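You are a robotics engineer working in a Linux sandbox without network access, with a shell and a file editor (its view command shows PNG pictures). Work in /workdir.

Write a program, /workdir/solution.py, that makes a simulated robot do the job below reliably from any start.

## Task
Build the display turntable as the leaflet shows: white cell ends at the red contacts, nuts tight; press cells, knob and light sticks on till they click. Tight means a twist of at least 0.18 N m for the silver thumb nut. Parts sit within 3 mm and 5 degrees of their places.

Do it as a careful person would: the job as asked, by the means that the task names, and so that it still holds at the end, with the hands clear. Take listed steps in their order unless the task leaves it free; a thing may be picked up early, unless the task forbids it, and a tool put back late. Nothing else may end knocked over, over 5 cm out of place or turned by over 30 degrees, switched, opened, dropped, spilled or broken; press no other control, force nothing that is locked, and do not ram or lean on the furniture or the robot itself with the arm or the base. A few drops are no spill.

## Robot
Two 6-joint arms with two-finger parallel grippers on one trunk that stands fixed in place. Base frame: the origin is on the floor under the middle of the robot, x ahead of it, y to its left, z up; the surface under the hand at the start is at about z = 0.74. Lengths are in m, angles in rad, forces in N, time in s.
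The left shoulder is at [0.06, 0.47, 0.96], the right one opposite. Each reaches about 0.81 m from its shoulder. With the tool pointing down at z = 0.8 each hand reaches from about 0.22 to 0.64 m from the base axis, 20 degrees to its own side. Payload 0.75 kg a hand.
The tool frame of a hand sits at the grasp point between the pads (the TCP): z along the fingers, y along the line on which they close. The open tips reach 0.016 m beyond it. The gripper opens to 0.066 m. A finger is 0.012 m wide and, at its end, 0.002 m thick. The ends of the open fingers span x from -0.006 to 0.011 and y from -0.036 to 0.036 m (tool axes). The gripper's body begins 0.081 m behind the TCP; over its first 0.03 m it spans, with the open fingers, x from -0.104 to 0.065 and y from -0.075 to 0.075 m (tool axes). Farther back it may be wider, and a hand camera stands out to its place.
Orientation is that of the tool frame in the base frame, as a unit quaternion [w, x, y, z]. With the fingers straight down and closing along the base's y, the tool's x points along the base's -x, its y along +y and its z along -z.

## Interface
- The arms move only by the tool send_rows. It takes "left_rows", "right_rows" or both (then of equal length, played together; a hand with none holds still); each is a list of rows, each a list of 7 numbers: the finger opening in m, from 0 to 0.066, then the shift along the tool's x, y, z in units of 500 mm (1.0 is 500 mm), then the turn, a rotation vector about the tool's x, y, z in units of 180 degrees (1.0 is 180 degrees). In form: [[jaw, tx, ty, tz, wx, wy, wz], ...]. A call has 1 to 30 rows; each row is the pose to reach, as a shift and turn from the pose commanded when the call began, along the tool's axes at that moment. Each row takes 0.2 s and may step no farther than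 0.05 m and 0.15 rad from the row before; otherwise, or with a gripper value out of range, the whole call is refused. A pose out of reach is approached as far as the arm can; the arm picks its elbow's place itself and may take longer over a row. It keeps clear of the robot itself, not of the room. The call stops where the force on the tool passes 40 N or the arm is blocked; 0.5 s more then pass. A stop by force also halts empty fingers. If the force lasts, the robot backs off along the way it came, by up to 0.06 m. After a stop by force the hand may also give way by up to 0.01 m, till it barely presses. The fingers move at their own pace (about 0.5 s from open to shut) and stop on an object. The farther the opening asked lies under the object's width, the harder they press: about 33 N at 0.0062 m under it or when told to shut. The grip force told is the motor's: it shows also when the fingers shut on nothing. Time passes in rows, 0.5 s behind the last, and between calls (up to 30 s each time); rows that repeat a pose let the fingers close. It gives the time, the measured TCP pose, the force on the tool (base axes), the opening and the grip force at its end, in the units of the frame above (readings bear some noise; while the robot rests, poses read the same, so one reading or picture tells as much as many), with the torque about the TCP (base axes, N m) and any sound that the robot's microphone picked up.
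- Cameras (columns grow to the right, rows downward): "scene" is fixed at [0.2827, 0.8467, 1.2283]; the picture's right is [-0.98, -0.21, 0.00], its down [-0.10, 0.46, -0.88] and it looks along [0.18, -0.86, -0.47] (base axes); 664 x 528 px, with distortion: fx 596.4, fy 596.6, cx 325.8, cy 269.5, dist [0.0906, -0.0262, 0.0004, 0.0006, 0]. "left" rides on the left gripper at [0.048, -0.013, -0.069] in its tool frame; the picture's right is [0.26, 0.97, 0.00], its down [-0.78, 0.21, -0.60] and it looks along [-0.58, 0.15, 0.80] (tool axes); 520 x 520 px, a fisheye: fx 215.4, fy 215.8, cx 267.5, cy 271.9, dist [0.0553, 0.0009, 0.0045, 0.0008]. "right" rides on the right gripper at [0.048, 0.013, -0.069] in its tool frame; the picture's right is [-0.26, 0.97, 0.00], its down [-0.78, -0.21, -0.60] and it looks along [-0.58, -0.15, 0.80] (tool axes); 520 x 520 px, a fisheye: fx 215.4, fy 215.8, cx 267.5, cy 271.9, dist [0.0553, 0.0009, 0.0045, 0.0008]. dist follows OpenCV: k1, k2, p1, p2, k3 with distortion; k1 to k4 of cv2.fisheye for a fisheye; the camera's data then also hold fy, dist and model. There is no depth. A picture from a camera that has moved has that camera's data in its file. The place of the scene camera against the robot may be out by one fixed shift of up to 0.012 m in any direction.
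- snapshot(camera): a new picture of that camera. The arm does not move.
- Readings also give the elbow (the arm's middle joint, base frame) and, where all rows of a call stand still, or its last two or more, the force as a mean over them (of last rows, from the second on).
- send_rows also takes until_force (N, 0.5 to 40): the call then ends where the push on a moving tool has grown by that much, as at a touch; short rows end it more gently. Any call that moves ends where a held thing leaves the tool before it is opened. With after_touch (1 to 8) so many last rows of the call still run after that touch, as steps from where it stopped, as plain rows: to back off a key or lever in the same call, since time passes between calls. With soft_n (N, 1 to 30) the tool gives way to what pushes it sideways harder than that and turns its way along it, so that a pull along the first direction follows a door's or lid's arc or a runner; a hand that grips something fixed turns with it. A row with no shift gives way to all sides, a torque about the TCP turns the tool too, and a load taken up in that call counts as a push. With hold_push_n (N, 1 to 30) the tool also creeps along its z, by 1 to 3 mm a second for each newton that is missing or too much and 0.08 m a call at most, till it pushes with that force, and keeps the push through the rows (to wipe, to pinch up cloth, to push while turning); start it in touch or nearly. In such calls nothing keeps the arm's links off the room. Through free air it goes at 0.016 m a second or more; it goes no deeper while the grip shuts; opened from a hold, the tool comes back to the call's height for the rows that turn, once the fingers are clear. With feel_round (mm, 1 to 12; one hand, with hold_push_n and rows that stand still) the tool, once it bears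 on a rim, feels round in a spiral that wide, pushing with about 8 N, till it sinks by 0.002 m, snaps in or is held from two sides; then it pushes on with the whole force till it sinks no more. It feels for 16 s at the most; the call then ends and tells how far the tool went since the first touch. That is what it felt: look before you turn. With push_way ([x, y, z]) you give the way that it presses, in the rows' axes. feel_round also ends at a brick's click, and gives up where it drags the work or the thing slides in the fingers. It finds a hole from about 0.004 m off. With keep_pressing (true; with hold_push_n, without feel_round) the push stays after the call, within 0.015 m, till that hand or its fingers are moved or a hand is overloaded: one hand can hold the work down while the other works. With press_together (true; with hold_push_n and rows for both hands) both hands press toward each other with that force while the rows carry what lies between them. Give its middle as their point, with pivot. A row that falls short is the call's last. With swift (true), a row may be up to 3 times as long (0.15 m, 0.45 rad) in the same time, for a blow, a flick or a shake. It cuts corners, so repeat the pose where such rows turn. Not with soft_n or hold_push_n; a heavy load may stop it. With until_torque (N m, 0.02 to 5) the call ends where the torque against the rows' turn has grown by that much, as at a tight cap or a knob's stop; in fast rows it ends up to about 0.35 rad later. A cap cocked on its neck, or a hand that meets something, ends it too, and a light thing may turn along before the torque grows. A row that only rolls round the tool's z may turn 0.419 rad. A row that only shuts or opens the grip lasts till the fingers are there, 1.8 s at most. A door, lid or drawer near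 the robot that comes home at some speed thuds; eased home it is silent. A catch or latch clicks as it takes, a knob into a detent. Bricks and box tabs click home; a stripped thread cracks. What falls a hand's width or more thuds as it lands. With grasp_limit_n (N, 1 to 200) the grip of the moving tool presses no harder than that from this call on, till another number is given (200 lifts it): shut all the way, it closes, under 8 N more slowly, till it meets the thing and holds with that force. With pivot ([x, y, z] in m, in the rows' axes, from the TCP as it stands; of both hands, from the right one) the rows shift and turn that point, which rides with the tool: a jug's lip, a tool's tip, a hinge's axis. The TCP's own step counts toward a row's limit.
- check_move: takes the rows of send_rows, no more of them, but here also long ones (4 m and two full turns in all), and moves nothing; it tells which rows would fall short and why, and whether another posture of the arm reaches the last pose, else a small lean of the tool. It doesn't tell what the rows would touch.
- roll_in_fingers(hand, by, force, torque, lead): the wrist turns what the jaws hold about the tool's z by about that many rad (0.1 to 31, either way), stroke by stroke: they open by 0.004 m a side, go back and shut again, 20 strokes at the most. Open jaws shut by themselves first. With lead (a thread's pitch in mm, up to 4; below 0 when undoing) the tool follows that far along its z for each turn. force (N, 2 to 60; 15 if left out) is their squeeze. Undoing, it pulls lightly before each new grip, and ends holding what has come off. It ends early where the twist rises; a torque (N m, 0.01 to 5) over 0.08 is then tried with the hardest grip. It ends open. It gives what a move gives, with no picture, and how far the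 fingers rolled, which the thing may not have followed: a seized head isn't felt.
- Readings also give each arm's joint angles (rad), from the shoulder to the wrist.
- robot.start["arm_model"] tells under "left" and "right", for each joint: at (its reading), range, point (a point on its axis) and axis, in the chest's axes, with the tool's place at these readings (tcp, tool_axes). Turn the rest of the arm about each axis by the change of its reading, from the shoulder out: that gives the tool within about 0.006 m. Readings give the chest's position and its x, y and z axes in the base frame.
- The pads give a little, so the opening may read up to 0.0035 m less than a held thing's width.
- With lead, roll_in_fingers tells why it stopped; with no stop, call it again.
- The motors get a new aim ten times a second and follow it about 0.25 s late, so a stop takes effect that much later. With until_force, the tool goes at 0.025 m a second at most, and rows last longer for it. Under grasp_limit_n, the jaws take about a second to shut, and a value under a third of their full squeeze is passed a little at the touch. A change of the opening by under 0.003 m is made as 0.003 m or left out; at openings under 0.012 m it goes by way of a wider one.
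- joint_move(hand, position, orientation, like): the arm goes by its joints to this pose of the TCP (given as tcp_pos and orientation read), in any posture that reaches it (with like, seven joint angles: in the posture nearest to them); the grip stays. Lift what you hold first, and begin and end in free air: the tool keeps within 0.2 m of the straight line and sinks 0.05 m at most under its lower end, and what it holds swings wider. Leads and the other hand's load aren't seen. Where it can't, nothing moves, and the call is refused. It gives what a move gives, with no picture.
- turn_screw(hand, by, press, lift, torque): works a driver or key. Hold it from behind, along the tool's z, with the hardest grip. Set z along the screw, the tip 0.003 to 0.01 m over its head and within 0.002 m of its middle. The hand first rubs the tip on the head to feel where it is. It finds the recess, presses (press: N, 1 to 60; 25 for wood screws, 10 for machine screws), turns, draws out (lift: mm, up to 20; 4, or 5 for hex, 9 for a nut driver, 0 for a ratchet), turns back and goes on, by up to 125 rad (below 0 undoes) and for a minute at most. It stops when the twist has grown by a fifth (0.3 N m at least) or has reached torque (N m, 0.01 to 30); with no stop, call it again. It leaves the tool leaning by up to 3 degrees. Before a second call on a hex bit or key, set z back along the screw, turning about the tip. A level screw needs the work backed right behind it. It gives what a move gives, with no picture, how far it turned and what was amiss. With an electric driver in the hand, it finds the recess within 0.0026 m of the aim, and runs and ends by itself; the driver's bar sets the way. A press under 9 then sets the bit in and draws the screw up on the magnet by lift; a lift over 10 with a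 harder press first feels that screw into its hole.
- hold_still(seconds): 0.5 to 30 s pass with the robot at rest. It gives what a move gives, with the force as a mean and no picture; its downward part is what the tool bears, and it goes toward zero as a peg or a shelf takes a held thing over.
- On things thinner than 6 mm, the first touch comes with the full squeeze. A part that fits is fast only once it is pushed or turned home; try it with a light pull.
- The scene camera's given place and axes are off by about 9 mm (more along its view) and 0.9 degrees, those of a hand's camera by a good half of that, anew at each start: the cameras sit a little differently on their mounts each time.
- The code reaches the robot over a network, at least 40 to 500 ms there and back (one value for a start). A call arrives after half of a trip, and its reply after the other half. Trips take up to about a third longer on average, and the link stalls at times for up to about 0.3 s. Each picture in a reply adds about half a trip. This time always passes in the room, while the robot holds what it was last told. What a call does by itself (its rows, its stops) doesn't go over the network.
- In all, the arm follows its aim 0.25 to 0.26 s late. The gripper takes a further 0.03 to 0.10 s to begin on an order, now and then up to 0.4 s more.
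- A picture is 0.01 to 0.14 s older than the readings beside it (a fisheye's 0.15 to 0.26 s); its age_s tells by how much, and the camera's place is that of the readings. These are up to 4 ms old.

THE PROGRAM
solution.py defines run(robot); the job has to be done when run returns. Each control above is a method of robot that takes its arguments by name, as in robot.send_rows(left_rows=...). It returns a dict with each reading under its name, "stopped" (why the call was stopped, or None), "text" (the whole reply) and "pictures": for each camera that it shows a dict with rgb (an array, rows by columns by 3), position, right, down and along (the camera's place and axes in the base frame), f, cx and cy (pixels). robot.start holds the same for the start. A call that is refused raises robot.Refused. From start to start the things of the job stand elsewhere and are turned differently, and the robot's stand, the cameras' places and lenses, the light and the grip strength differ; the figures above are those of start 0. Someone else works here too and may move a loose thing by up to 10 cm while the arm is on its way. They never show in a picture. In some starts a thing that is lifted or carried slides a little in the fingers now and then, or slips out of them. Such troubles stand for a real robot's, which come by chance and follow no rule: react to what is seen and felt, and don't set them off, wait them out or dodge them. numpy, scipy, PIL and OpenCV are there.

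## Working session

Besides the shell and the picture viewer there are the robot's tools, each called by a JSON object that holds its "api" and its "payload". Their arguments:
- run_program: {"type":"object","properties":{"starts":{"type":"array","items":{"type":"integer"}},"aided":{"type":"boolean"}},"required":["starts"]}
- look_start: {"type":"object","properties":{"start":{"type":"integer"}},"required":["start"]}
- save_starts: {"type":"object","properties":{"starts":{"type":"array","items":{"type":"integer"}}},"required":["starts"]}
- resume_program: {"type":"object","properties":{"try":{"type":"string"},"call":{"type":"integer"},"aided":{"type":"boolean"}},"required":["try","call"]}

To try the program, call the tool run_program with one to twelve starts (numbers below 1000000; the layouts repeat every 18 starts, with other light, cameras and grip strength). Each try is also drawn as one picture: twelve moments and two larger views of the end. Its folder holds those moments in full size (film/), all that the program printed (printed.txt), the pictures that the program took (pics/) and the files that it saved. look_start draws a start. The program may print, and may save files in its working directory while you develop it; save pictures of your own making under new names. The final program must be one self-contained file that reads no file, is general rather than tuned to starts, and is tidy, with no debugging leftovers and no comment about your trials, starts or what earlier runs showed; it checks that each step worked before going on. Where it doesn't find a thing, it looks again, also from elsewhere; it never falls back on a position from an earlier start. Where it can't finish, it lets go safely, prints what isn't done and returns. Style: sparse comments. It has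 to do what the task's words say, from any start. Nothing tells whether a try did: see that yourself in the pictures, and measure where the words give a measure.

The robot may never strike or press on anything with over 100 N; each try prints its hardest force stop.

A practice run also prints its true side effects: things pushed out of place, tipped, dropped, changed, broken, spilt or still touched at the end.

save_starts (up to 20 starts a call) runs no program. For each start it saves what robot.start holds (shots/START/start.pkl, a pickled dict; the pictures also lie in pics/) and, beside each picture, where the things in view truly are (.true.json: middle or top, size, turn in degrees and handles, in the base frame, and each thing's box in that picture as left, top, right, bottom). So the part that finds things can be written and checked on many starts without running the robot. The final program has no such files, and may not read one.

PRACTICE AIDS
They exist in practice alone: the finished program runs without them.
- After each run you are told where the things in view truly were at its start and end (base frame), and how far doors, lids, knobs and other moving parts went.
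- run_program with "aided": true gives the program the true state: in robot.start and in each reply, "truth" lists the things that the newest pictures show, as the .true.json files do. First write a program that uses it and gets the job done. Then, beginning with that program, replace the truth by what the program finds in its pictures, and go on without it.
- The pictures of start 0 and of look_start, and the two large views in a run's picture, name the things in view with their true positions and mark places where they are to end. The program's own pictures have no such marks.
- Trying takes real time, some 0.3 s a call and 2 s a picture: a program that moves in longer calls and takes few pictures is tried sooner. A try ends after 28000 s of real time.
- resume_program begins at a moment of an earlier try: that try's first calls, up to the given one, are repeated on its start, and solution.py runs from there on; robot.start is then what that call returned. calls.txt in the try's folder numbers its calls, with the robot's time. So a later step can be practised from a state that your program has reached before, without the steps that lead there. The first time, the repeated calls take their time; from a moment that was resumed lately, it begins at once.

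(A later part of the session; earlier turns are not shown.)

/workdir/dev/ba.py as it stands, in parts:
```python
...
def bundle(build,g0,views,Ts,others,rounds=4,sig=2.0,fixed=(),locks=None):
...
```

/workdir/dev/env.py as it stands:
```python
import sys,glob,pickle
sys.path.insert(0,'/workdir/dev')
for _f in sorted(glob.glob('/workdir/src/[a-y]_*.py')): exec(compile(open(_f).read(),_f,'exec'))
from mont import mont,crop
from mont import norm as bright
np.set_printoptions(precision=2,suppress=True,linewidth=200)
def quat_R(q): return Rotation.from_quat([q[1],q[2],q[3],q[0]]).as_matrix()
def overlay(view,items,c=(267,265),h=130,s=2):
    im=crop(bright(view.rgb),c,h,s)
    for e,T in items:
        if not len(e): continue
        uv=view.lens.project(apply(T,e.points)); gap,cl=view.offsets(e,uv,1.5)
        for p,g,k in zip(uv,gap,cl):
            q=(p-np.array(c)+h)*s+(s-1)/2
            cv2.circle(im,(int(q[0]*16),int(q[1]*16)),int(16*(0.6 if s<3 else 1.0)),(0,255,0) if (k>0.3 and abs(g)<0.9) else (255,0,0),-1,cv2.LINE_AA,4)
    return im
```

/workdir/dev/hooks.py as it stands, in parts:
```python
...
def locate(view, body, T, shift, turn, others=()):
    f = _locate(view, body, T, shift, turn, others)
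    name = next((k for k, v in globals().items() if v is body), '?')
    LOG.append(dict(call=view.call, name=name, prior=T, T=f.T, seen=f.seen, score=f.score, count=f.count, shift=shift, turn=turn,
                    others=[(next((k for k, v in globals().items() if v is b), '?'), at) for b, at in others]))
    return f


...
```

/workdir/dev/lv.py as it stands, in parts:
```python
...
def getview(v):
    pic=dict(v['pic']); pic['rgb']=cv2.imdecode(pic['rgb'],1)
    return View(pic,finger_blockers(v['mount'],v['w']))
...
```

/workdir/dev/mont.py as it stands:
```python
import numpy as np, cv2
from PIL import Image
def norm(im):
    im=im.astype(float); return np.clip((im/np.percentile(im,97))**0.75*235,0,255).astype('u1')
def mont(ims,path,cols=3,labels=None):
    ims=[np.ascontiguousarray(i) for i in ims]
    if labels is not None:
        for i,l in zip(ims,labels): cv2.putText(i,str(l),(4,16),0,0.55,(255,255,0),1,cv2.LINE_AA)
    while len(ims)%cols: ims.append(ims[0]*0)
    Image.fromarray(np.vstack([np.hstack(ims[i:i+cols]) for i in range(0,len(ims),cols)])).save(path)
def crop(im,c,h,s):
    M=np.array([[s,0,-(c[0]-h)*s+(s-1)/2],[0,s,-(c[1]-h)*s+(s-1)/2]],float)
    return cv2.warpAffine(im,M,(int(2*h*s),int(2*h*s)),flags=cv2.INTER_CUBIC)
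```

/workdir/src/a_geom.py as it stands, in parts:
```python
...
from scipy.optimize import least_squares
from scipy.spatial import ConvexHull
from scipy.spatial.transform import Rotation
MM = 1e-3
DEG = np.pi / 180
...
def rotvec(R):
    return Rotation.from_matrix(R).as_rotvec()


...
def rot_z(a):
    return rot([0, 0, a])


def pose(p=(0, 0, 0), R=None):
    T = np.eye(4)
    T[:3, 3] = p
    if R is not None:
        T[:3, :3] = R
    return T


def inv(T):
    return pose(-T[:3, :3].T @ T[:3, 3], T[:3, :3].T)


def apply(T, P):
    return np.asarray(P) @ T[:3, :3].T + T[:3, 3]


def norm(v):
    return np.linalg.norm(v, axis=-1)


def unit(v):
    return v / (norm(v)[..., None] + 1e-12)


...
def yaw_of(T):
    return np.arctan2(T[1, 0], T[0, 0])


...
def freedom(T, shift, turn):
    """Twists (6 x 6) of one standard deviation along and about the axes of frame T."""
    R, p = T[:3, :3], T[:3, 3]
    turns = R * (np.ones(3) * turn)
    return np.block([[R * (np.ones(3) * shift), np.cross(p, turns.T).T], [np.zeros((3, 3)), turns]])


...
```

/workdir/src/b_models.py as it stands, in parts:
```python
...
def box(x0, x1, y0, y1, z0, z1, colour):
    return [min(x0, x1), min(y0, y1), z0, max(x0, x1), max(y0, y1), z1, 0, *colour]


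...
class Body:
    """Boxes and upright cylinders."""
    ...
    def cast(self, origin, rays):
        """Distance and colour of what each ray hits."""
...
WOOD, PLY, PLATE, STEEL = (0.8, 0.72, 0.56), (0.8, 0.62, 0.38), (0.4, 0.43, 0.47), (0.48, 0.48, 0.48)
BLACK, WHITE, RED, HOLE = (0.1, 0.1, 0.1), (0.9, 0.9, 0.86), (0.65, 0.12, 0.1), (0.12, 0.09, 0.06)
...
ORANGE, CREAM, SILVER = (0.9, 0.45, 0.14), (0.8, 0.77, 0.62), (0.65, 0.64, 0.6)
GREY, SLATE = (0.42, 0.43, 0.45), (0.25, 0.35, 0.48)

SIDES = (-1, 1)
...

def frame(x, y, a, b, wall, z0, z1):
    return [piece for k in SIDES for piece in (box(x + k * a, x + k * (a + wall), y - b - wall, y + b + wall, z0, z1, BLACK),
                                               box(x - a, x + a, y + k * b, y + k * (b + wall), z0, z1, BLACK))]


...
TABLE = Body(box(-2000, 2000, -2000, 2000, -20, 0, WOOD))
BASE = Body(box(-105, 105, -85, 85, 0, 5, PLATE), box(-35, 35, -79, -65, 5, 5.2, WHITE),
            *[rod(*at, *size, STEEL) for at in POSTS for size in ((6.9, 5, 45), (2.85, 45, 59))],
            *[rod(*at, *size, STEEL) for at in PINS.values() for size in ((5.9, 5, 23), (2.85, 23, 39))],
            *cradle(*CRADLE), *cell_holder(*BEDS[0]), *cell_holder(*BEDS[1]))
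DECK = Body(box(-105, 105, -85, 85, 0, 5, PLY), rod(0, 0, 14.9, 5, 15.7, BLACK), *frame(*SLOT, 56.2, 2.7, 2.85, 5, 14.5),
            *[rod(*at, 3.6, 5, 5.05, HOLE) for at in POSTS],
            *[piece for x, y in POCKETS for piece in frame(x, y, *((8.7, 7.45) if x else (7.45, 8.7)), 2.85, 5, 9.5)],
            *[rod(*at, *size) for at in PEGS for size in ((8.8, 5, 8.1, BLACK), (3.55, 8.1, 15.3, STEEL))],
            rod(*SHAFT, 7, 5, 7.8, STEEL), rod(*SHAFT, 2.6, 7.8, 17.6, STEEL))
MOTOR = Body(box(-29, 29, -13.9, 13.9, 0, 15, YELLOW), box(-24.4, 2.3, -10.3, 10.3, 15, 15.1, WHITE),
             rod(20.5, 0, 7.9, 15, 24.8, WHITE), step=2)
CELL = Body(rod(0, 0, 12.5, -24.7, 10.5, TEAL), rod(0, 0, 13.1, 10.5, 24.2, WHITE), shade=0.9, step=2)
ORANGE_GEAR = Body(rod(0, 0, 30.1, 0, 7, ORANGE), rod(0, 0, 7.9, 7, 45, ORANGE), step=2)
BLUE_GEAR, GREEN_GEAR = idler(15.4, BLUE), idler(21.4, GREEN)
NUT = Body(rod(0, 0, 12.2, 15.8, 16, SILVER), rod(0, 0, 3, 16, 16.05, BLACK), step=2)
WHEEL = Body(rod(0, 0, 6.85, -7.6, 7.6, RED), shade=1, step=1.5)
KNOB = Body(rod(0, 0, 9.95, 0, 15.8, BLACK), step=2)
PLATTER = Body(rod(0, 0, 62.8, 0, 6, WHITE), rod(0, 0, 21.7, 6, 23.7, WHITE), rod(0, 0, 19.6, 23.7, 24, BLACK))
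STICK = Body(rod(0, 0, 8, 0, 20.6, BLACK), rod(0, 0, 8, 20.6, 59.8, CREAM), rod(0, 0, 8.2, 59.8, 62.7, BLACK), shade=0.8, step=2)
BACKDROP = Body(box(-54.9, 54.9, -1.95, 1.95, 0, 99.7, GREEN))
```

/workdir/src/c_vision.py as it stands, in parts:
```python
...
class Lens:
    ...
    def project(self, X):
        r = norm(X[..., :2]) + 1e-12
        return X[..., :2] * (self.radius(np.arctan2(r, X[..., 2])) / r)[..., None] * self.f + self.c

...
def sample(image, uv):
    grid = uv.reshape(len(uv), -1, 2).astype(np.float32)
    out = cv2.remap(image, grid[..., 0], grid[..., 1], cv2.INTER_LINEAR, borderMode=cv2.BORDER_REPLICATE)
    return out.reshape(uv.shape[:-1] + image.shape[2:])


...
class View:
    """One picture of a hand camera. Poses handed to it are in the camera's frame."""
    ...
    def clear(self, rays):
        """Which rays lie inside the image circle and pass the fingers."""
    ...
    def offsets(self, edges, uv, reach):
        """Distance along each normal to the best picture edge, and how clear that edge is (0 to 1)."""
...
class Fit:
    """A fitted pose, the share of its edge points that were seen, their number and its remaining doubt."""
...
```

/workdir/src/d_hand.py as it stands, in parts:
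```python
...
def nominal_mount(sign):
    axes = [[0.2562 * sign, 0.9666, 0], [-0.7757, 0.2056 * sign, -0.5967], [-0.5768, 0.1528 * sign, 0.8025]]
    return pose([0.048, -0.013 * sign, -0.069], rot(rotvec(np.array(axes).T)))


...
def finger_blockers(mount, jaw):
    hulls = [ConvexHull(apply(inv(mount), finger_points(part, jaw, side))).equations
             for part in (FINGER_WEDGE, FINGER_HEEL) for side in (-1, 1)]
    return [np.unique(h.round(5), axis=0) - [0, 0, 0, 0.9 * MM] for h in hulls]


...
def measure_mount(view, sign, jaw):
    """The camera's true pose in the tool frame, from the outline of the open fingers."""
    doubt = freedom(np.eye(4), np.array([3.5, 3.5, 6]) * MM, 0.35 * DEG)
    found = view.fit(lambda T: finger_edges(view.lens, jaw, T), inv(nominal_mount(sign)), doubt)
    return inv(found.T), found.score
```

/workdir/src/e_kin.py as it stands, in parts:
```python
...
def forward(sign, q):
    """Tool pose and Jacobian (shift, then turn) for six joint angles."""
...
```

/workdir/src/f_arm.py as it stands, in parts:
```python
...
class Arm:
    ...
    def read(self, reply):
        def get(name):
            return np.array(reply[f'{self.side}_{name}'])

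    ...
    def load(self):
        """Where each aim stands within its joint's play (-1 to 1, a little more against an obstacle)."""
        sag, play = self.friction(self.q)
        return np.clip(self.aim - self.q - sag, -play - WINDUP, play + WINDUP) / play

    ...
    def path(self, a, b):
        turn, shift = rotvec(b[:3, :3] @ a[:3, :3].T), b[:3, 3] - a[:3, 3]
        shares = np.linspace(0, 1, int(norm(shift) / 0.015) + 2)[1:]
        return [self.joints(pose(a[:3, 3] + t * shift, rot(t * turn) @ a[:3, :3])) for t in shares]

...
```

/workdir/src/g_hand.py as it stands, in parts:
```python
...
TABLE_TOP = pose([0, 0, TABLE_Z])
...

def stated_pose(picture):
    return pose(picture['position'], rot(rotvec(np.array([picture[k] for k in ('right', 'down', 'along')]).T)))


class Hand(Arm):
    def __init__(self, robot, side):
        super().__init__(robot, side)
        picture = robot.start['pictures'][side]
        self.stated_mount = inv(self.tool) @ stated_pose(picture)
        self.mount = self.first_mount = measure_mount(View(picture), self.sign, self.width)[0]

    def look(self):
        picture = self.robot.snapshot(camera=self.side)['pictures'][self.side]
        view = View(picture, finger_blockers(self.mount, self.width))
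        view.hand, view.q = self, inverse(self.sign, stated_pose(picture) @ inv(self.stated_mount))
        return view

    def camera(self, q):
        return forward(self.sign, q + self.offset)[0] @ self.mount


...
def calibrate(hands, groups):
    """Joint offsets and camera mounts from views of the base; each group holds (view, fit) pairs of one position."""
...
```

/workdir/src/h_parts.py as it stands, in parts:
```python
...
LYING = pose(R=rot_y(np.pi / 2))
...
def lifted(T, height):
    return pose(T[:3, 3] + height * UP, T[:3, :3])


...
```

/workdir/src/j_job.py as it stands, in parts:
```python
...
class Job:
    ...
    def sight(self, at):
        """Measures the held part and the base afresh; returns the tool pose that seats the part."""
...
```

{"api": "run_program", "payload": {"starts": [5], "aided": true}}

```text
start 5: the program ran to its end; ended at 27 s after 17 calls; force stops 0; side effects: none; picture: runs/028_start5/film.png
truly, at the start (base frame, m): turntable base middle [0.509, 0.034, 0.77], turned 20.0 degrees; gear motor middle [0.551, -0.254, 0.757], turned -179.0 degrees; green gear middle [0.585, -0.17, 0.754], turned -92.0 degrees; blue gear middle [0.51, -0.168, 0.754], turned -92.0 degrees; orange gear middle [0.668, -0.173, 0.768], turned -92.0 degrees; plywood deck middle [0.555, 0.315, 0.763], turned -90.0 degrees; red wheel middle [0.39, 0.405, 0.751], turned -90.0 degrees; red wheel middle [0.39, 0.345, 0.751], turned -90.0 degrees; red wheel middle [0.39, 0.285, 0.751], turned -90.0 degrees; red wheel middle [0.39, 0.225, 0.751], turned -90.0 degrees; round platter middle [0.69, -0.32, 0.765], turned -117.0 degrees; green backdrop middle [0.673, 0.315, 0.794], turned -90.0 degrees; round cell middle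 [0.428, -0.198, 0.757], turned -92.0 degrees; round cell middle [0.424, -0.298, 0.757], turned -92.0 degrees; silver thumb nut middle [0.435, 0.405, 0.752], turned -90.0 degrees; silver thumb nut middle [0.435, 0.345, 0.752], turned -90.0 degrees
truly, at the end (base frame, m): turntable base middle [0.509, 0.034, 0.77], turned 20.0 degrees; gear motor middle [0.551, -0.254, 0.757], turned -179.0 degrees; green gear middle [0.585, -0.17, 0.754], turned -92.0 degrees; blue gear middle [0.51, -0.168, 0.754], turned -92.0 degrees; orange gear middle [0.668, -0.173, 0.768], turned -92.0 degrees; plywood deck middle [0.555, 0.315, 0.763], turned -90.0 degrees; red wheel middle [0.39, 0.405, 0.751], turned -90.0 degrees; red wheel middle [0.39, 0.345, 0.751], turned -90.0 degrees; red wheel middle [0.39, 0.285, 0.751], turned -90.0 degrees; red wheel middle [0.39, 0.225, 0.751], turned -90.0 degrees; round platter middle [0.69, -0.32, 0.765], turned -117.0 degrees; green backdrop middle [0.673, 0.315, 0.794], turned -90.0 degrees; round cell middle [0.428, -0.198, 0.757], turned -92.0 degrees; round cell middle [0.424, -0.298, 0.757], turned -92.0 degrees; silver thumb nut middle [0.435, 0.405, 0.752], turned -90.0 degrees; silver thumb nut middle [0.435, 0.345, 0.752], turned -90.0 degrees
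[ 49.55  13.08 -70.07] [-25.74 -33.4  100.94]
-5.8 moved [0. 0. 0.] mount [ 48.65  14.15 -69.73] [-25.74 -33.34 100.79] cam [-44.21 -25.09  69.61]
-5.8 moved [0. 0. 0.] mount [ 48.65  14.15 -69.83] [-25.73 -33.32 100.79] cam [-44.21 -25.09  69.71]
-5.8 moved [0. 0. 0.] mount [ 48.65  14.15 -69.93] [-25.74 -33.32 100.78] cam [-44.21 -25.09  69.81]
-5.8 moved [0. 0. 0.] mount [ 48.44  14.21 -69.93] [-25.76 -33.33 100.77] cam [-44.11 -24.89  69.81]
-13.5 moved [0. 0. 0.] mount [ 49.89  11.5  -69.88] [-25.64 -33.42 100.83] cam [-24.7   44.8   69.91]
-13.5 moved [0. 0. 0.] mount [ 49.57  12.01 -69.98] [-25.54 -33.55 101.22] cam [-24.1   44.9   70.01]
-13.5 moved [0. 0. 0.] mount [ 49.5   12.09 -69.98] [-25.52 -33.59 101.3 ] cam [-24.    44.9   70.01]
-13.5 moved [0. 0. 0.] mount [ 49.49  11.95 -69.98] [-25.51 -33.59 101.31] cam [-24.1   44.8   70.01]
-24.9 moved [0. 0. 0.] mount [ 45.94  13.46 -69.48] [-25.69 -33.41 100.78] cam [ 23.79 -41.81  69.32]
-24.9 moved [0. 0. 0.] mount [ 45.94  13.6  -69.18] [-25.69 -33.41 100.78] cam [ 23.69 -41.91  69.02]
-24.9 moved [0. 0. 0.] mount [ 46.    13.96 -68.79] [-25.73 -33.36 100.77] cam [ 23.49 -42.21  68.62]
-24.9 moved [0. 0. 0.] mount [ 45.93  14.03 -68.59] [-25.75 -33.32 100.77] cam [ 23.39 -42.21  68.42]
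['stopped', 'text', 'taken', 'truth', 'pictures'] taken
```

```bash
cd /workdir/dev && python3 - <<'E'
from env import *
rows=[]
for s in range(36):
    st=pickle.load(open(f'/workdir/shots/{s}/start.pkl','rb')); r=[]
    for side,sg in (('left',1),('right',-1)):
        q=np.array(st[f'{side}_joint angles'])[[0,1,3,4,5,6]]; F=forward(sg,q)[0]
        T=pose(st[f'{side}_tcp_pos'],quat_R(st[f'{side}_orientation'])); C=stated_pose(st['pictures'][side])
        r+=[(T-F)[:3,3]/MM,(C-F@nominal_mount(sg))[:3,3]/MM, rotvec(F[:3,:3].T@C[:3,:3]@nominal_mount(sg)[:3,:3].T)/DEG]
    if s<8: print(s,*[x.round(1) for x in r],np.array(st['chest position'])*1e3)
    rows.append(np.concatenate(r))
rows=np.array(rows); print(rows.mean(0).round(2)); print(rows.std(0).round(2))
print(np.corrcoef(rows[:,3],rows[:,12])[0,1],np.corrcoef(rows[:,4],rows[:,13])[0,1],np.corrcoef(rows[:,0],rows[:,9])[0,1],np.corrcoef(rows[:,0],rows[:,3])[0,1])
E
```

```text
0 [0.4 0.5 0.2] [1.2 2.  0. ] [-0.   0.1 -0.1] [0.1 0.1 0.5] [ 1.8 -1.9  1.5] [-0.1 -0.  -0.1] [ -0.1  -0.1 960. ]
1 [-0.2 -0.1  0.4] [-0.9 -0.3  0.1] [-0.1  0.  -0.1] [ 0.1  0.7 -0.2] [-0.3  1.4  0.5] [-0.  -0.  -0.1] [  0.1   0.2 960. ]
2 [-0.  -0.3 -0.2] [-0.2  1.  -0.1] [-0.2 -0.   0.1] [0.3 0.1 0.4] [ 1.7 -0.3  1. ] [-0.  -0.   0.1] [ -0.1   0.  959.9]
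3 [-0.2  0.1 -0.3] [ 0.4 -0.3  0.1] [ 0.   0.1 -0.1] [-0.1 -0.   0.5] [-1.2 -0.3  1.2] [ 0.  -0.   0.1] [  0.1   0.  960. ]
4 [ 0.3  0.1 -0. ] [ 1.1 -0.8 -0.1] [-0.1  0.   0. ] [ 0.1 -0.2  0.5] [-1.3 -1.6  1.5] [-0.1 -0.   0.1] [ -0.1   0.1 960.2]
5 [-0.3 -0.5  0.4] [ 0.1 -1.5  0. ] [-0.1 -0.   0.1] [-0.4  0.1  0.3] [-2.   0.1  1.3] [-0.  -0.1  0.1] [  0.1  -0.1 960. ]
6 [ 0.  -0.2  0.7] [ 0.7 -0.6  0.4] [ 0.1 -0.2 -0. ] [-0.2  0.3  0. ] [-1.4 -1.   1. ] [ 0.1 -0.1  0. ] [ -0.1   0.1 959.9]
7 [-0.5 -0.4  0.3] [-1.1  0.1  0.2] [-0.  -0.1  0. ] [ 0.2  0.  -0.3] [0.7 1.5 0.3] [ 0. -0.  0.] [  0.   -0.1 959.9]
[ 0.12  0.03  0.22  0.28  0.31 -0.14 -0.01 -0.03 -0.05  0.1   0.11  0.24  0.16  0.07  1.07 -0.   -0.05  0.03]
[0.27 0.27 0.35 0.93 0.88 1.   0.06 0.08 0.08 0.24 0.26 0.32 1.26 1.34 0.33 0.07 0.05 0.07]
-0.12412669745721924 -0.018429047679031068 -0.0056291480206239804 0.1105397445386626
```

```bash
cd /workdir
python3 - <<'E'
p='/workdir/src/g_hand.py'; s=open(p).read()
a=s.index("def stated_pose"); b=s.index("    def camera(self, q)")
s=s[:a]+'''class Hand(Arm):
    def __init__(self, robot, side):
        super().__init__(robot, side)
        self.mount = self.first_mount = measure_mount(View(robot.start['pictures'][side]), self.sign, self.width)[0]

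    def look(self):
        self.read(self.robot.hold_still(seconds=0.5))
        view = View(self.robot.snapshot(camera=self.side)['pictures'][self.side], finger_blockers(self.mount, self.width))
        view.hand, view.q = self, self.q
        return view

'''+s[b:]
open(p,'w').write(s)
E
cd dev && cat > ds.py <<'E'
"""dataset helper: calibrated views of a 027 run (q taken from the preceding move)"""
from lv import *
import os
class H: 
    def camera(s,q): return forward(s.sign,q+s.offset)[0]@s.mount
def dataset(run,verbose=False):
    LOG,V=load(run); d=glob.glob(f'/workdir/runs/{run}*')[0]
    st=pickle.load(open(sorted(glob.glob(d+'/state_*.pkl'))[0],'rb')); hands={}
    M={m['call']:m for m in pickle.load(open(d+'/moves.pkl','rb'))}
    for k,h in st[4]['hands'].items():
        hands[k]=H(); hands[k].__dict__.update(h[4])
    views={}
    for k,v in V.items():
        w=getview(v); w.hand=hands[v['side']]; w.q=M[k-1]['q'] if run<'028' else v['q']; w.call=k; w.truth=v['truth']; views[k]=w
    g=[]
    for k,l in {l['call']:l for l in LOG if l['name']=='BASE' and l['call']<36}.items():
        f=Fit(l['T'],l['score'],l['count'],None); f.seen=l['seen']; g.append((views[k],f))
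    T,miss=calibrate(hands.values(),[g])
    if verbose:
        print(run,miss,{k:(h.offset*1e3).round() for k,h in hands.items()})
        for v,f in g:
            W=v.hand.camera(v.q)@f.seen; print('  ',((W-T)[:3,3]/MM).round(1),(rotvec(W[:3,:3]@T[:3,:3].T)/DEG).round(2)) if verbose>1 else 0
    tr=pickle.load(open(d+'/truth0.pkl','rb')) if os.path.exists(d+'/truth0.pkl') else None
    return views,hands,T,tr
RUNS=[f'027_start{s}' for s in (0,5,8,31,16)]
E
python3 - <<'E'
from ds import *
for r in RUNS: 
    v,h,T,tr=dataset(r,2 if r.endswith('t5') else 1); print('   gauge',(T[:2,3]-[t for t in tr if t['name']=='turntable base'][0]['centre'][:2])/MM)
E
```

```text
027_start0 0.7742173759854004 {'left': array([ 24.,   2.,  -1., -35., -13.,  36.]), 'right': array([  33.,    1.,    5., -103.,    9.,   -4.])}
   gauge [-3.36 -3.79]
027_start5 1.8403271627496796 {'left': array([-29.,  -2.,   3.,  61.,  -8.,  26.]), 'right': array([ -3.,  -2.,   1.,  19., -34., -56.])}
   [ 0.2 -1.4 -0.2] [-0.05  0.01 -0.03]
   [ 0.9 -0.4  0.1] [-0.18 -0.06  0.21]
   [-0.2  0.5  0.1] [ 0.4  -0.15 -0.02]
   [-0.5  0.3 -0.2] [0.03 0.18 0.25]
   [-0.2  0.1  0. ] [ 0.29 -0.19 -0.15]
   [0.1 0.3 0.1] [0.13 0.05 0.12]
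   [0.2 2.  0.4] [-0.22  0.28  0.26]
   [2.5 2.4 0.4] [ 0.3  -0.46  0.05]
   [-0.7 -0.   0.2] [-0.16  0.14 -0.43]
   [ 0.3 -1.3 -0.5] [-0.62 -0.14  0.8 ]
   [-0.4 -0.5  0.5] [-0.01  0.1  -0.62]
   [-0.2 -1.1 -0.9] [-0.55  0.49 -0.43]
   gauge [5.08 2.56]
027_start8 0.61665248964661 {'left': array([ 18.,   1.,   5., -54.,  -8., -39.]), 'right': array([-9., -4.,  8., 27., -3., 37.])}
   gauge [-1.71  1.43]
027_start31 1.3818069765691101 {'left': array([ 21.,   3.,  -3., -69.,  -4.,  24.]), 'right': array([ 12.,   3.,   2., -19., -30., -15.])}
   gauge [2.18 3.1 ]
027_start16 0.7495253543881278 {'left': array([ -6.,  -5.,   5.,  16., -14.,   4.]), 'right': array([-23.,  -5.,   5.,  59.,  -4., -28.])}
   gauge [2.58 0.04]
```

```bash
cd /workdir/dev && cat ba.py && python3 - <<'E'
from ds import *
def ortho(view,z,x0,x1,y0,y1,res):
    X,Y=np.meshgrid(np.arange(x1,x0,-res),np.arange(y1,y0,-res),indexing='ij')
    P=apply(inv(view.hand.camera(view.q)),np.stack([X,Y,X*0+z],-1))
    return sample(bright(view.rgb),view.lens.project(P))
v,h,T,tr=dataset('027_start0')
ims=[ortho(v[38],0.744,0.26,0.70,0.12,0.52,0.0007),ortho(v[44],0.744,0.26,0.70,-0.45,-0.05,0.0007)]
n=min(i.shape[1] for i in ims); ims=[i[:,:n] for i in ims]
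mont(ims,'m1.png',2)
E
```

```text
from env import *
exec(open('/workdir/dev/kit0.py').read())
def cam_pose(c): return pose(c['position'],rot(rotvec(np.array([c['right'],c['down'],c['along']]).T)))
FV,FX=pickle.load(open('/workdir/dev/fingers.pkl','rb'))
def true_mount(s,side):
    x=FX[s,side]*1e-3; return inv(pose(x[:3],rot(x[3:]))@inv(nominal_mount(1 if side=='left' else -1)))
def mkview(s,side,c,jaw=0.066): return View(c,finger_blockers(true_mount(s,side),jaw))
def bundle(build,g0,views,Ts,others,rounds=4,sig=2.0,fixed=(),locks=None):
    g=dict(g0); names=[k for k in g if k not in fixed]; n=len(names)
    for r in range(rounds):
        body=build(g); var=[build({**g,k:g[k]+0.1}) for k in names]
        H=np.eye(n)/sig**2*0.25; b=np.array([g0[k]-g[k] for k in names])/sig**2*0.25; sc=[]
        for i,v in enumerate(views):
            fr=freedom(Ts[i],2*MM,0.7*DEG) if locks is None else locks(i,Ts[i])
            f=v.fit_body(body,Ts[i],fr*(1 if r else 1),others(i,Ts[i])); Ts[i]=T=f.T; sc.append(f.score); v.slopes={}
            e=v.edges(body,T,others(i,T))
            if len(e)<12: continue
            marks=body.outline(inv(T)[:3,3])[2][e.index]; k=marks[:,0].astype(int)
            X=apply(T,e.points); uv=v.lens.project(X); reach=3 if r<rounds//2 else 1.5; gap,cl=v.offsets(e,uv,reach)
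            Jp=np.einsum('na,nak->nk',e.normals,v.lens.flow(X,fr))
            Jg=np.array([((v.lens.project(apply(T,m.lo[k]+(m.hi-m.lo)[k]*marks[:,1:4]))-uv)*e.normals).sum(1)/0.1 for m in var]).T
            w=cl/(1+(gap/(0.6*reach))**2)**2
            A=Jp.T@(Jp*w[:,None])+np.eye(Jp.shape[1])*0.25; B=Jg.T@(Jp*w[:,None]); Ai=np.linalg.inv(A)
            H+=Jg.T@(Jg*w[:,None])-B@Ai@B.T; b+=Jg.T@(w*gap)-B@Ai@(Jp.T@(w*gap))
        d=np.linalg.solve(H,b)
        for k,x in zip(names,d): g[k]+=x
        print('round',r,'score',np.mean(sc).round(3),np.min(sc).round(3),'step',np.abs(d).max().round(2))
    sd=np.sqrt(np.diag(np.linalg.inv(H)))*0.5
    print(', '.join(f"{k}={g[k]:.2f}"+('?' if s>0.4 else '') for k,s in zip(names,sd)))
    return g
```

View /workdir/dev/m1.png

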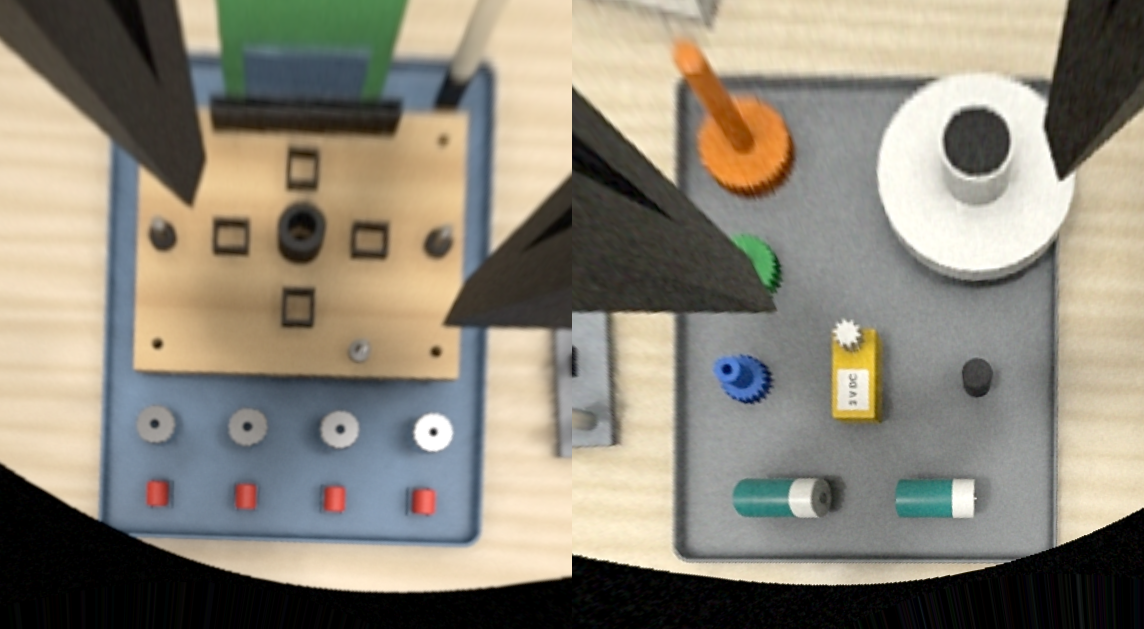

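```bash
cd /workdir/dev && python3 - <<'E'
from ds import *
from ba import bundle
def build_c(col):
    def build(g):
        a,b,t,h=g['a'],g['b'],g['t'],g['h']
        return Body(box(-a+t,a-t,-b+t,b-t,0,4,col),*[p for k in SIDES for p in (box(k*(a-t),k*a,-b,b,0,h,col),box(-a+t,a-t,k*(b-t),k*b,0,h,col))],shade=0.7,step=5)
    return build
D=[dataset(r) for r in ('027_start0','027_start8','027_start16')]
for side,ks,col in (('l',(36,38,40),SLATE),('r',(42,44,46),GREY)):
    views=[];Ts=[];W=[]
    for v,h,T,tr in D:
        t={x['name']:x for x in tr}
        if side=='l': d=t['plywood deck']; P=pose([*d['centre'][:2],.74],rot_z((d['yaw']+90)*DEG))@pose([-0.03,0,0])
        else: d=t['green gear']; P=pose([*d['centre'][:2],.74],rot_z((d['yaw']+90)*DEG))@pose([-0.035,-0.085,0])
        for k in ks:
            f=locate(v[k],build_c(col)(dict(a=168,b=133,t=3,h=10)),P,[6,6,1],[.3,.3,1]); views.append(v[k]); Ts.append(f.seen); W.append(inv(v[k].hand.camera(v[k].q))@TABLE_TOP)
            print(round(f.score,2),((inv(P)@f.T)[:3,3]/MM).round(1),end=' ')
    print()
    bundle(build_c(col),dict(a=168,b=133,t=3,h=10),views,Ts,lambda i,T:[(TABLE,W[i])],locks=lambda i,T:freedom(T,np.array([2,2,.3])*MM,np.array([.2,.2,.5])*DEG))
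# colours
for v,h,T,tr in D:
    t={x['name']:x for x in tr}
    def col(view,p):
        uv=view.lens.project(apply(inv(view.hand.camera(view.q)),np.array([p]))); return sample(cv2.blur(view.rgb,(7,7)),uv[None])[0,0]
    d=np.array(t['plywood deck']['centre']); g=np.array(t['green gear']['centre'])
    w1=col(v[36],[d[0]-0.1,d[1]+0.17,.74]); w2=col(v[42],[g[0]-0.1,g[1]-0.25,.74])
    print('slate',col(v[36],[d[0]-0.143,d[1],.744])/w1*WOOD,'ply',col(v[36],[d[0]-0.04,d[1]+.05,.76])/w1*WOOD,'grey',col(v[42],[g[0]-0.02,g[1]-.04,.744])/w2*WOOD)
E
```

```text
0.52 [ 3.6 -6.6 -6.3] 0.58 [ 3.1 -4.7 -4.2] 0.43 [ 1.7 -6.5 -4. ] 0.46 [ 3.3 -1.3 -0. ] 0.8 [ 0.7 -0.1 -4.8] 0.44 [-2.6 -0.5 -3.7] 0.63 [ 1.9 -3.2 -5.3] 0.66 [ 4.8 -1.8 -3.4] 0.45 [ 0.4 -2.2 -2.8] 
round 0 score 0.564 0.374 step 1.52
round 1 score 0.614 0.321 step 0.53
round 2 score 0.612 0.327 step 0.13
round 3 score 0.606 0.457 step 0.16
a=166.12, b=131.36, t=2.54, h=11.70
0.42 [ 1.5  0.4 -3.2] 0.8 [ 2.1  0.6 -3.9] 0.59 [-6.4 -3.8 -1.1] 0.39 [ 3.   5.4 -4.5] 0.74 [ 3.7  4.5 -5.3] 0.61 [-0.8  3.6 -4.6] 0.56 [ 1.  -1.  -0.6] 0.6 [ 4.7  2.5 -4.5] 0.37 [ 0.6  1.7 -2.9] 
round 0 score 0.565 0.365 step 2.17
round 1 score 0.702 0.569 step 0.24
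round 2 score 0.712 0.55 step 0.26
round 3 score 0.698 0.473 step 0.57
a=166.37, b=131.21, t=2.60, h=11.15
slate [0.31 0.38 0.42] ply [0.56 0.43 0.26] grey [0.37 0.37 0.35]
slate [0.42 0.51 0.57] ply [0.58 0.46 0.29] grey [0.45 0.45 0.42]
slate [0.5  0.59 0.67] ply [0.8  0.64 0.42] grey [0.46 0.42 0.32]
```

```bash
cd /workdir && python3 - <<'E'
p='/workdir/src/b_models.py'; s=open(p).read()
s=s.replace("GREY, SLATE = (0.42, 0.43, 0.45), (0.25, 0.35, 0.48)","GREY, SLATE = (0.42, 0.42, 0.41), (0.33, 0.42, 0.5)")
s=s.replace('''def frame(x, y, a, b, wall, z0, z1):
    return [piece for k in SIDES for piece in (box(x + k * a, x + k * (a + wall), y - b - wall, y + b + wall, z0, z1, BLACK),
                                               box(x - a, x + a, y + k * b, y + k * (b + wall), z0, z1, BLACK))]
''','''def frame(x, y, a, b, wall, z0, z1, colour=BLACK):
    return [piece for k in SIDES for piece in (box(x + k * a, x + k * (a + wall), y - b - wall, y + b + wall, z0, z1, colour),
                                               box(x - a, x + a, y + k * b, y + k * (b + wall), z0, z1, colour))]


def tray(colour):
    return Body(box(-163.7, 163.7, -128.7, 128.7, 0, 4, colour), *frame(0, 0, 163.7, 128.7, 2.6, 0, 11.5, colour), shade=0.7, step=5)
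''')
s=s.replace("BASE = Body(","LEFT_TRAY, RIGHT_TRAY = tray(SLATE), tray(GREY)\nBASE = Body(")
open(p,'w').write(s)
p='/workdir/src/a_geom.py'; s=open(p).read()
s=s.replace("from scipy.spatial import ConvexHull","from scipy.signal import fftconvolve\nfrom scipy.spatial import ConvexHull")
open(p,'w').write(s)
E
cat > src/g_spot.py <<'E'


# ---------------------------------------------------------------- finding things

TONES = np.array([[0.33, 0.34, 0.33], [1.5, -1.5, 0.0], [0.6, 0.6, -1.2]], np.float32)


def tones(rgb):
    """Logarithmic brightness and colour, in which light and colour cast are mere offsets."""
    return (np.log(np.asarray(rgb, np.float32) + 0.08) @ TONES.T).astype(np.float32)


def lattice(centre, count, step, z):
    ticks = np.arange(-count, count + 1) * step
    return np.stack(np.broadcast_arrays(centre[0] + ticks[:, None], centre[1] + ticks, z), -1)


def top_view(view, points, step):
    """The picture's tones at a lattice of points, and where these are in sight."""
    X = apply(inv(view.hand.camera(view.q)), points)
    blur = max(0.4 * step * view.lens.f[0] / np.median(norm(X)), 0.5)
    image = cv2.GaussianBlur(view.rgb, (0, 0), blur) * (0.75 / np.percentile(view.rgb, 92))
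    return tones(sample(image, view.lens.project(X))), view.clear(unit(X).reshape(-1, 3)).reshape(X.shape[:2])


def likeness(image, seen, pattern, window):
    """How well the pattern matches at each place (1 at best), over the part of its window that is in sight."""
    def layers(values, weight):
        weight = weight[..., None].astype(np.float32)
        return weight * np.dstack([np.ones_like(weight), (values ** 2).sum(-1), values])

    a = layers(image, seen)[..., [0, 1, 0, 2, 3, 4, 0, 0, 0, 2, 3, 4]]
    b = layers(pattern, window)[::-1, ::-1, [0, 0, 1, 0, 0, 0, 2, 3, 4, 2, 3, 4]]
    sums = fftconvolve(a, b, 'valid', axes=(0, 1))
    count = np.maximum(sums[..., 0], 1)
    spread = sums[..., 1] + sums[..., 2] - (sums[..., 3:9] ** 2).sum(-1) / count
    shared = (sums[..., 9:] - sums[..., 3:6] * sums[..., 6:9] / count[..., None]).sum(-1)
    return 2 * shared / (spread + 0.01 * count) * np.clip(2.5 * count / window.sum() - 1, 0, 1)


def spot(view, body, rests, grounds, centre, reach):
    """Likely poses of a body within reach of centre, best first, each with its likeness.

    rests are its possible poses over the origin, grounds the colours that it may lie on."""
    eye = view.hand.camera(view.q)[:3, 3]
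    corners = apply(rests[0], body.corners())
    z, rise, radius = corners[:, 2].mean(), np.ptp(corners[:, 2]) / 2, norm(corners[:, :2]).max()
    step = max(max(radius, rise) / 18, 1.3 * MM)
    tiles = int(reach * rise / (1.8 * step * (eye[2] - z))) + 1
    half, found = int(reach / tiles / step) + 1, []
    for i, j in np.ndindex(tiles, tiles):
        middle = np.r_[centre[:2] + (2 * np.array([i, j]) + 1 - tiles) * reach / tiles, 0]
        slant = norm((middle - eye)[:2]) / (eye[2] - z)
        if slant > 2:
            continue
        size = int((radius + rise * slant) / step) + 4
        image, seen = top_view(view, lattice(middle, half + size, step, z), step)
        rays = unit(lattice(middle, size, step, z) - eye)
        scores = []
        for rest in rests if seen.any() else ():
            T = pose(middle) @ rest
            depth, colour = body.cast(apply(inv(T), eye), rays.reshape(-1, 3) @ T[:3, :3])
            inside = (depth < 9).reshape(rays.shape[:2])
            window = cv2.dilate(inside.astype(np.uint8), cv2.getStructuringElement(cv2.MORPH_ELLIPSE, (9, 9)))
            patterns = [tones(cv2.GaussianBlur(np.where(inside[..., None], colour.reshape(rays.shape), ground), (0, 0), 0.7))
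                        for ground in grounds]
            scores.append(np.max([likeness(image, seen, pattern, window) for pattern in patterns], 0))
        if scores:
            best, which = np.max(scores, 0), np.argmax(scores, 0)
            for a, b in np.argwhere((best > 0.3) & (best >= cv2.dilate(best, np.ones((7, 7))))):
                found.append((best[a, b], pose(middle + np.array([a - half, b - half, 0]) * step) @ rests[which[a, b]]))
    kept = []
    for score, T in sorted(found, key=lambda item: -item[0]):
        if all(norm((T - other)[:2, 3]) > radius for _, other in kept):
            kept.append((score, T))
    return kept


def headings(T, period, count):
    """T turned about the vertical in count steps over period degrees."""
    return [pose(R=rot_z(a * DEG)) @ T for a in np.arange(count) * period / count]
E
cd dev && cat > t5.py <<'E'
from ds import *
import time
F=pose([0,0,0.744])
K=dict(motor=(MOTOR,headings(F,360,24),'r'),cell=(CELL,headings(lifted(F,.013)@LYING,360,24),'r'),orange=(ORANGE_GEAR,[F],'r'),blue=(BLUE_GEAR,[F],'r'),green=(GREEN_GEAR,[F],'r'),
 knob=(KNOB,[F],'r'),platter=(PLATTER,[lifted(F,.01)],'r'),deck=(DECK,headings(lifted(F,.011),360,36),'l'),nut=(NUT,[F],'l'),wheel=(WHEEL,headings(lifted(F,.007)@LYING,180,8),'l'),
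 stick=(STICK,[F],'l'),backdrop=(BACKDROP,headings(F,180,18),'l'),ltray=(LEFT_TRAY,headings(TABLE_TOP,180,30),'l'),rtray=(RIGHT_TRAY,headings(TABLE_TOP,180,30),'r'),base=(BASE,headings(TABLE_TOP,360,36),'b'))
D={r:dataset(r) for r in RUNS}
for name in sys.argv[1:] or K:
    body,rests,side=K[name]
    for r,(v,h,T,tr) in D.items():
        t=time.time(); g=[SLATE if side=='l' else GREY,WOOD] if name in('stick','platter','backdrop') else [WOOD] if name in('ltray','rtray','base') else [SLATE if side=='l' else GREY]
        view=v[dict(l=36,r=42,b=7)[side]]; c=np.array([0.48,dict(l=.3,r=-.28,b=0.03)[side]])
        if side=='b': view.hand.offset,keep=np.zeros(6),view.hand.offset
        f=spot(view,body,rests,g,c,0.16 if name in('ltray','rtray','base') else 0.26)
        if side=='b': view.hand.offset=keep
        n=dict(cell=2,nut=4,wheel=4,stick=2).get(name,1)
        print(f'{name:8s}{r[9:]:3s}{time.time()-t:4.1f}s',' '.join(f'{s:.2f}({T[0,3]*1e3:.0f},{T[1,3]*1e3:.0f})' for s,T in f[:n]),'| next',' '.join(f'{s:.2f}({T[0,3]*1e3:.0f},{T[1,3]*1e3:.0f})' for s,T in f[n:n+1]), round(yaw_of(f[0][1])/DEG) if f and len(rests)>1 else '')
E
python3 t5.py
```

```text
motor   0   7.6s 0.88(433,-253) | next 0.42(611,-170) 0
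motor   5   7.3s 0.82(559,-249) | next 0.44(689,-151) 180
motor   8   7.6s 0.82(435,-299) | next 0.46(609,-219) 0
motor   31  7.5s 0.78(438,-386) | next 0.39(577,-256) 120
motor   16  7.7s 0.84(404,-288) | next 0.39(545,-204) 30
cell    0  11.2s 0.87(351,-308) 0.66(351,-209) | next 0.60(511,-182) -90
cell    5  12.0s 0.79(432,-294) 0.67(435,-193) | next 0.57(510,-182) -90
cell    8  11.7s 0.86(353,-351) 0.74(353,-252) | next 0.60(511,-227) -90
cell    31 11.5s 0.82(319,-381) 0.80(325,-280) | next 0.58(485,-266) -90
cell    16 10.9s 0.80(302,-359) 0.75(298,-260) | next 0.58(457,-227) -90
orange  0   1.1s 0.93(591,-176) | next 0.37(435,-254) 
orange  5   1.1s 0.90(676,-169) | next 0.32(560,-252) 
orange  8   1.1s 0.90(593,-219) | next 0.34(437,-297) 
orange  31  1.1s 0.93(567,-266) | next  
orange  16  1.0s 0.92(532,-216) | next 0.33(402,-287) 
blue    0   1.4s 0.78(432,-176) | next 0.47(351,-302) 
blue    5   1.3s 0.80(518,-164) | next 0.49(433,-280) 
blue    8   1.2s 0.75(434,-220) | next 0.47(354,-348) 
blue    31  1.4s 0.73(408,-254) | next 0.48(324,-268) 
blue    16  1.4s 0.65(377,-224) | next 0.42(297,-246) 
green   0   0.8s 0.85(507,-176) | next 0.54(350,-297) 
green   5   0.8s 0.52(433,-283) | next 0.44(438,-172) 
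green   8   0.7s 0.88(509,-221) | next 0.53(352,-342) 
green   31  0.8s 0.89(483,-260) | next 0.51(325,-270) 
green   16  0.8s 0.87(453,-223) | next 0.52(300,-351) 
knob    0   0.9s 0.73(432,-333) | next 0.67(355,-237) 
knob    5   0.9s 0.74(540,-354) | next 0.60(727,-306) 
knob    8   0.9s 0.68(462,-369) | next 0.61(620,-363) 
knob    31  1.0s 0.73(727,-147) | next 0.61(644,-414) 
knob    16  0.9s 0.60(594,-430) | next 0.59(600,-413) 
platter 0   0.2s 0.84(561,-331) | next 0.31(482,-56) 
platter 5   0.2s 0.76(704,-311) | next 0.38(521,-356) 
platter 8   0.2s 0.78(595,-356) | next 0.32(399,-17) 
platter 31  0.2s 0.73(620,-415) | next 0.31(414,-445) 
platter 16  0.2s 0.79(580,-415) | next 0.37(497,-96) 
deck    0   0.5s 0.82(518,315) | next 0.32(367,90) -90
deck    5   0.5s 0.84(563,315) | next  -90
deck    8   0.5s 0.81(503,270) | next  -90
deck    31  0.5s 0.80(465,217) | next 0.41(705,360) -90
deck    16  0.6s 0.79(457,262) | next 0.32(720,338) -90
nut     0   0.8s 0.81(399,405) 0.79(397,346) 0.76(395,286) 0.60(393,225) | next 0.41(445,223) 
nut     5   0.6s 0.84(441,346) 0.82(440,407) 0.81(441,286) 0.72(441,226) | next 0.44(493,226) 
nut     8   0.6s 0.76(380,294) 0.73(376,353) 0.70(382,234) 0.69(385,174) | next 0.45(436,176) 
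nut     31  0.6s 0.70(341,244) 0.67(341,304) 0.66(342,123) 0.66(341,184) | next 0.45(393,123) 
nut     16  0.6s 0.70(337,234) 0.68(337,294) 0.66(337,174) 0.64(337,353) | next 0.46(389,174) 
wheel   0   2.3s 0.88(351,287) 0.88(352,347) 0.87(355,407) 0.85(348,227) | next 0.74(448,60) 0
wheel   5   1.8s 0.86(395,406) 0.85(397,286) 0.85(395,346) 0.84(397,226) | next  0
wheel   8   1.8s 0.87(333,351) 0.86(335,291) 0.85(338,231) 0.84(340,172) | next  0
wheel   31  1.8s 0.86(296,304) 0.86(296,244) 0.84(296,184) 0.74(295,123) | next  0
wheel   16  1.9s 0.85(292,234) 0.81(292,294) 0.79(292,173) 0.76(295,353) | next  0
stick   0   3.6s 0.67(629,407) 0.60(624,208) | next 0.58(494,392) 
stick   5   3.5s 0.66(672,219) 0.60(532,397) | next 0.55(537,319) 
stick   8   3.7s 0.67(615,177) 0.64(605,373) | next 0.62(478,352) 
stick   31  4.1s 0.61(572,316) 0.58(445,307) | next 0.45(343,191) 
stick   16  4.1s 0.56(568,364) 0.55(442,352) | next 0.49(442,199) 
backdrop0  34.5s 0.69(632,306) | next 0.38(395,416) 90
backdrop5  34.7s 0.71(684,318) | next 0.39(626,321) 90
backdrop8  36.0s 0.70(620,273) | next 0.36(510,385) 90
backdrop31 38.8s 0.63(580,218) | next 0.34(516,330) 100
backdrop16 39.4s 0.69(571,267) | next 0.36(513,373) 90
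ltray   0   0.2s  | next  
ltray   5   0.2s 0.30(409,312) | next  6
ltray   8   0.2s  | next  
ltray   31  0.2s  | next  
ltray   16  0.2s  | next  
rtray   0   0.2s 0.40(480,-256) | next  0
rtray   5   0.2s 0.47(551,-245) | next  0
rtray   8   0.2s 0.44(468,-304) | next  0
rtray   31  0.1s 0.40(421,-339) | next  174
rtray   16  0.1s 0.38(433,-304) | next  0
base    0   1.0s 0.75(445,57) | next 0.31(492,185) -90
base    5   1.3s 0.77(507,18) | next  20
base    8   1.3s 0.80(485,-12) | next 0.31(415,185) -170
base    31  1.2s 0.79(408,-65) | next 0.38(332,178) -160
base    16  1.2s 0.74(483,-42) | next 0.33(362,193) 150
```

```bash
cd /workdir/dev && python3 - <<'E'
from ds import *
ims=[];labs=[]
P={'027_start0':(.432,-.333),'027_start5':(.540,-.354),'027_start8':(.462,-.369),'027_start31':None,'027_start16':None}
rows=[[],[]]
for r in RUNS:
    v,h,T,tr=dataset(r); t={x['name']:x for x in tr}
    k=[x for w in v.values() for x in w.truth if x['name']=='speed knob']; s=[x for w in v.values() for x in w.truth if x['name']=='light stick']
    print(r,k[0]['centre'] if k else None, {a:b for a,b in k[0].items() if a not in('box','name')} if r.endswith('8') else '', s[0] if r.endswith('8') else '')
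    off=T[:2,3]-t['turntable base']['centre'][:2]
    kp=np.r_[(np.array(k[0]['centre'][:2])+off) if k else P[r],.752]
    B=pose([*(np.array(t['green backdrop']['centre'][:2])+off),.775],rot_z(t['green backdrop']['yaw']*DEG))
    for row,(view,p) in [(0,(v[42],kp)),(0,(v[44],kp)),(1,(v[36],apply(B,[.1,0,0]))),(1,(v[40],apply(B,[.1,0,0])))]:
        uv=view.lens.project(apply(inv(view.hand.camera(view.q)),p)); rows[row].append(crop(bright(view.rgb),uv,26 if row==0 else 40,3 if row==0 else 1.95))
mont(rows[0]+rows[1],'m1.png',10)
E
```

```text
027_start0 None  
027_start5 None  Traceback (most recent call last):
  File "<stdin>", line 8, in <module>
IndexError: list index out of range
```

View /workdir/dev/m1.png

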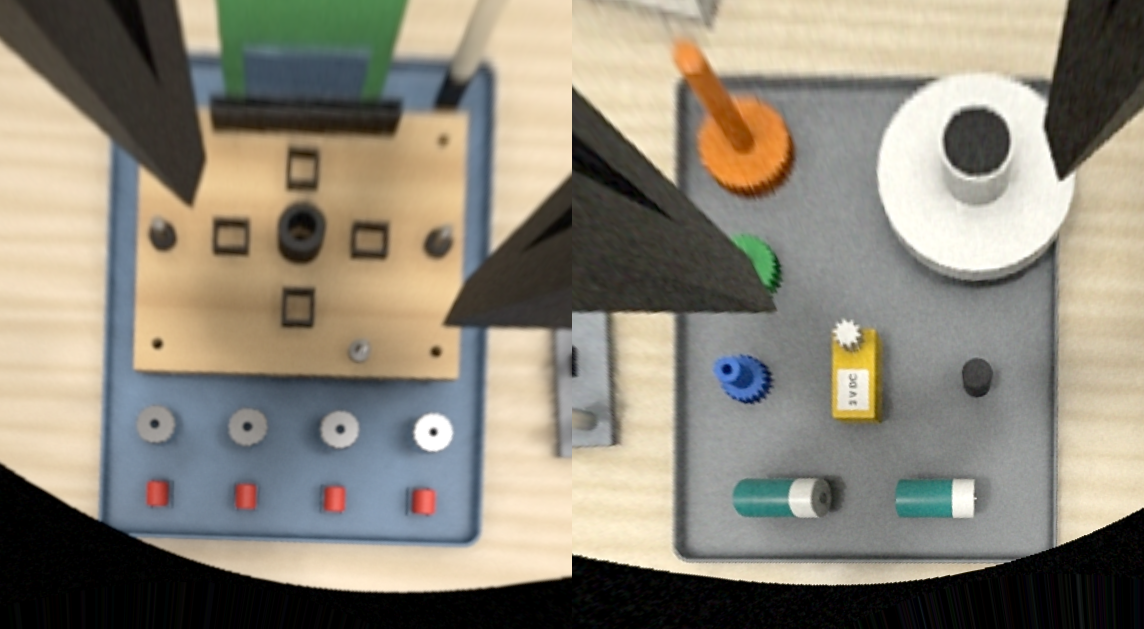

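```bash
cd /workdir/dev && python3 - <<'E'
from ds import *
rows=[[],[]]
for r in RUNS:
    v,h,T,tr=dataset(r); t={x['name']:x for x in tr}
    off=T[:2,3]-t['turntable base']['centre'][:2]
    g=np.array(t['blue gear']['centre'][:2])+off
    f=[x for x in spot(v[44],KNOB,[pose([0,0,.744])],[GREY],g+[0,-.15],0.07)]; print(r,[(round(s,2),T[:2,3].round(3)) for s,T in f[:3]])
    kp=f[0][1][:3,3]+[0,0,.008]
    B=pose([*(np.array(t['green backdrop']['centre'][:2])+off),.775],rot_z(t['green backdrop']['yaw']*DEG))
    for row,(view,p) in [(0,(v[42],kp)),(0,(v[44],kp)),(1,(v[36],apply(B,[.1,0,0]))),(1,(v[40],apply(B,[.1,0,0])))]:
        uv=view.lens.project(apply(inv(view.hand.camera(view.q)),p)); rows[row].append(crop(bright(view.rgb),uv,25 if row==0 else 37.5,3 if row==0 else 2))
mont(rows[0]+rows[1],'m1.png',10)
E
```

```text
027_start0 [(np.float64(0.81), array([ 0.43, -0.33])), (np.float64(0.34), array([ 0.43, -0.38])), (np.float64(0.32), array([ 0.5, -0.3]))]
027_start5 [(np.float64(0.85), array([ 0.53, -0.35]))]
027_start8 [(np.float64(0.79), array([ 0.46, -0.37])), (np.float64(0.32), array([ 0.43, -0.32]))]
027_start31 [(np.float64(0.66), array([ 0.41, -0.45]))]
027_start16 [(np.float64(0.71), array([ 0.39, -0.4 ]))]
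```

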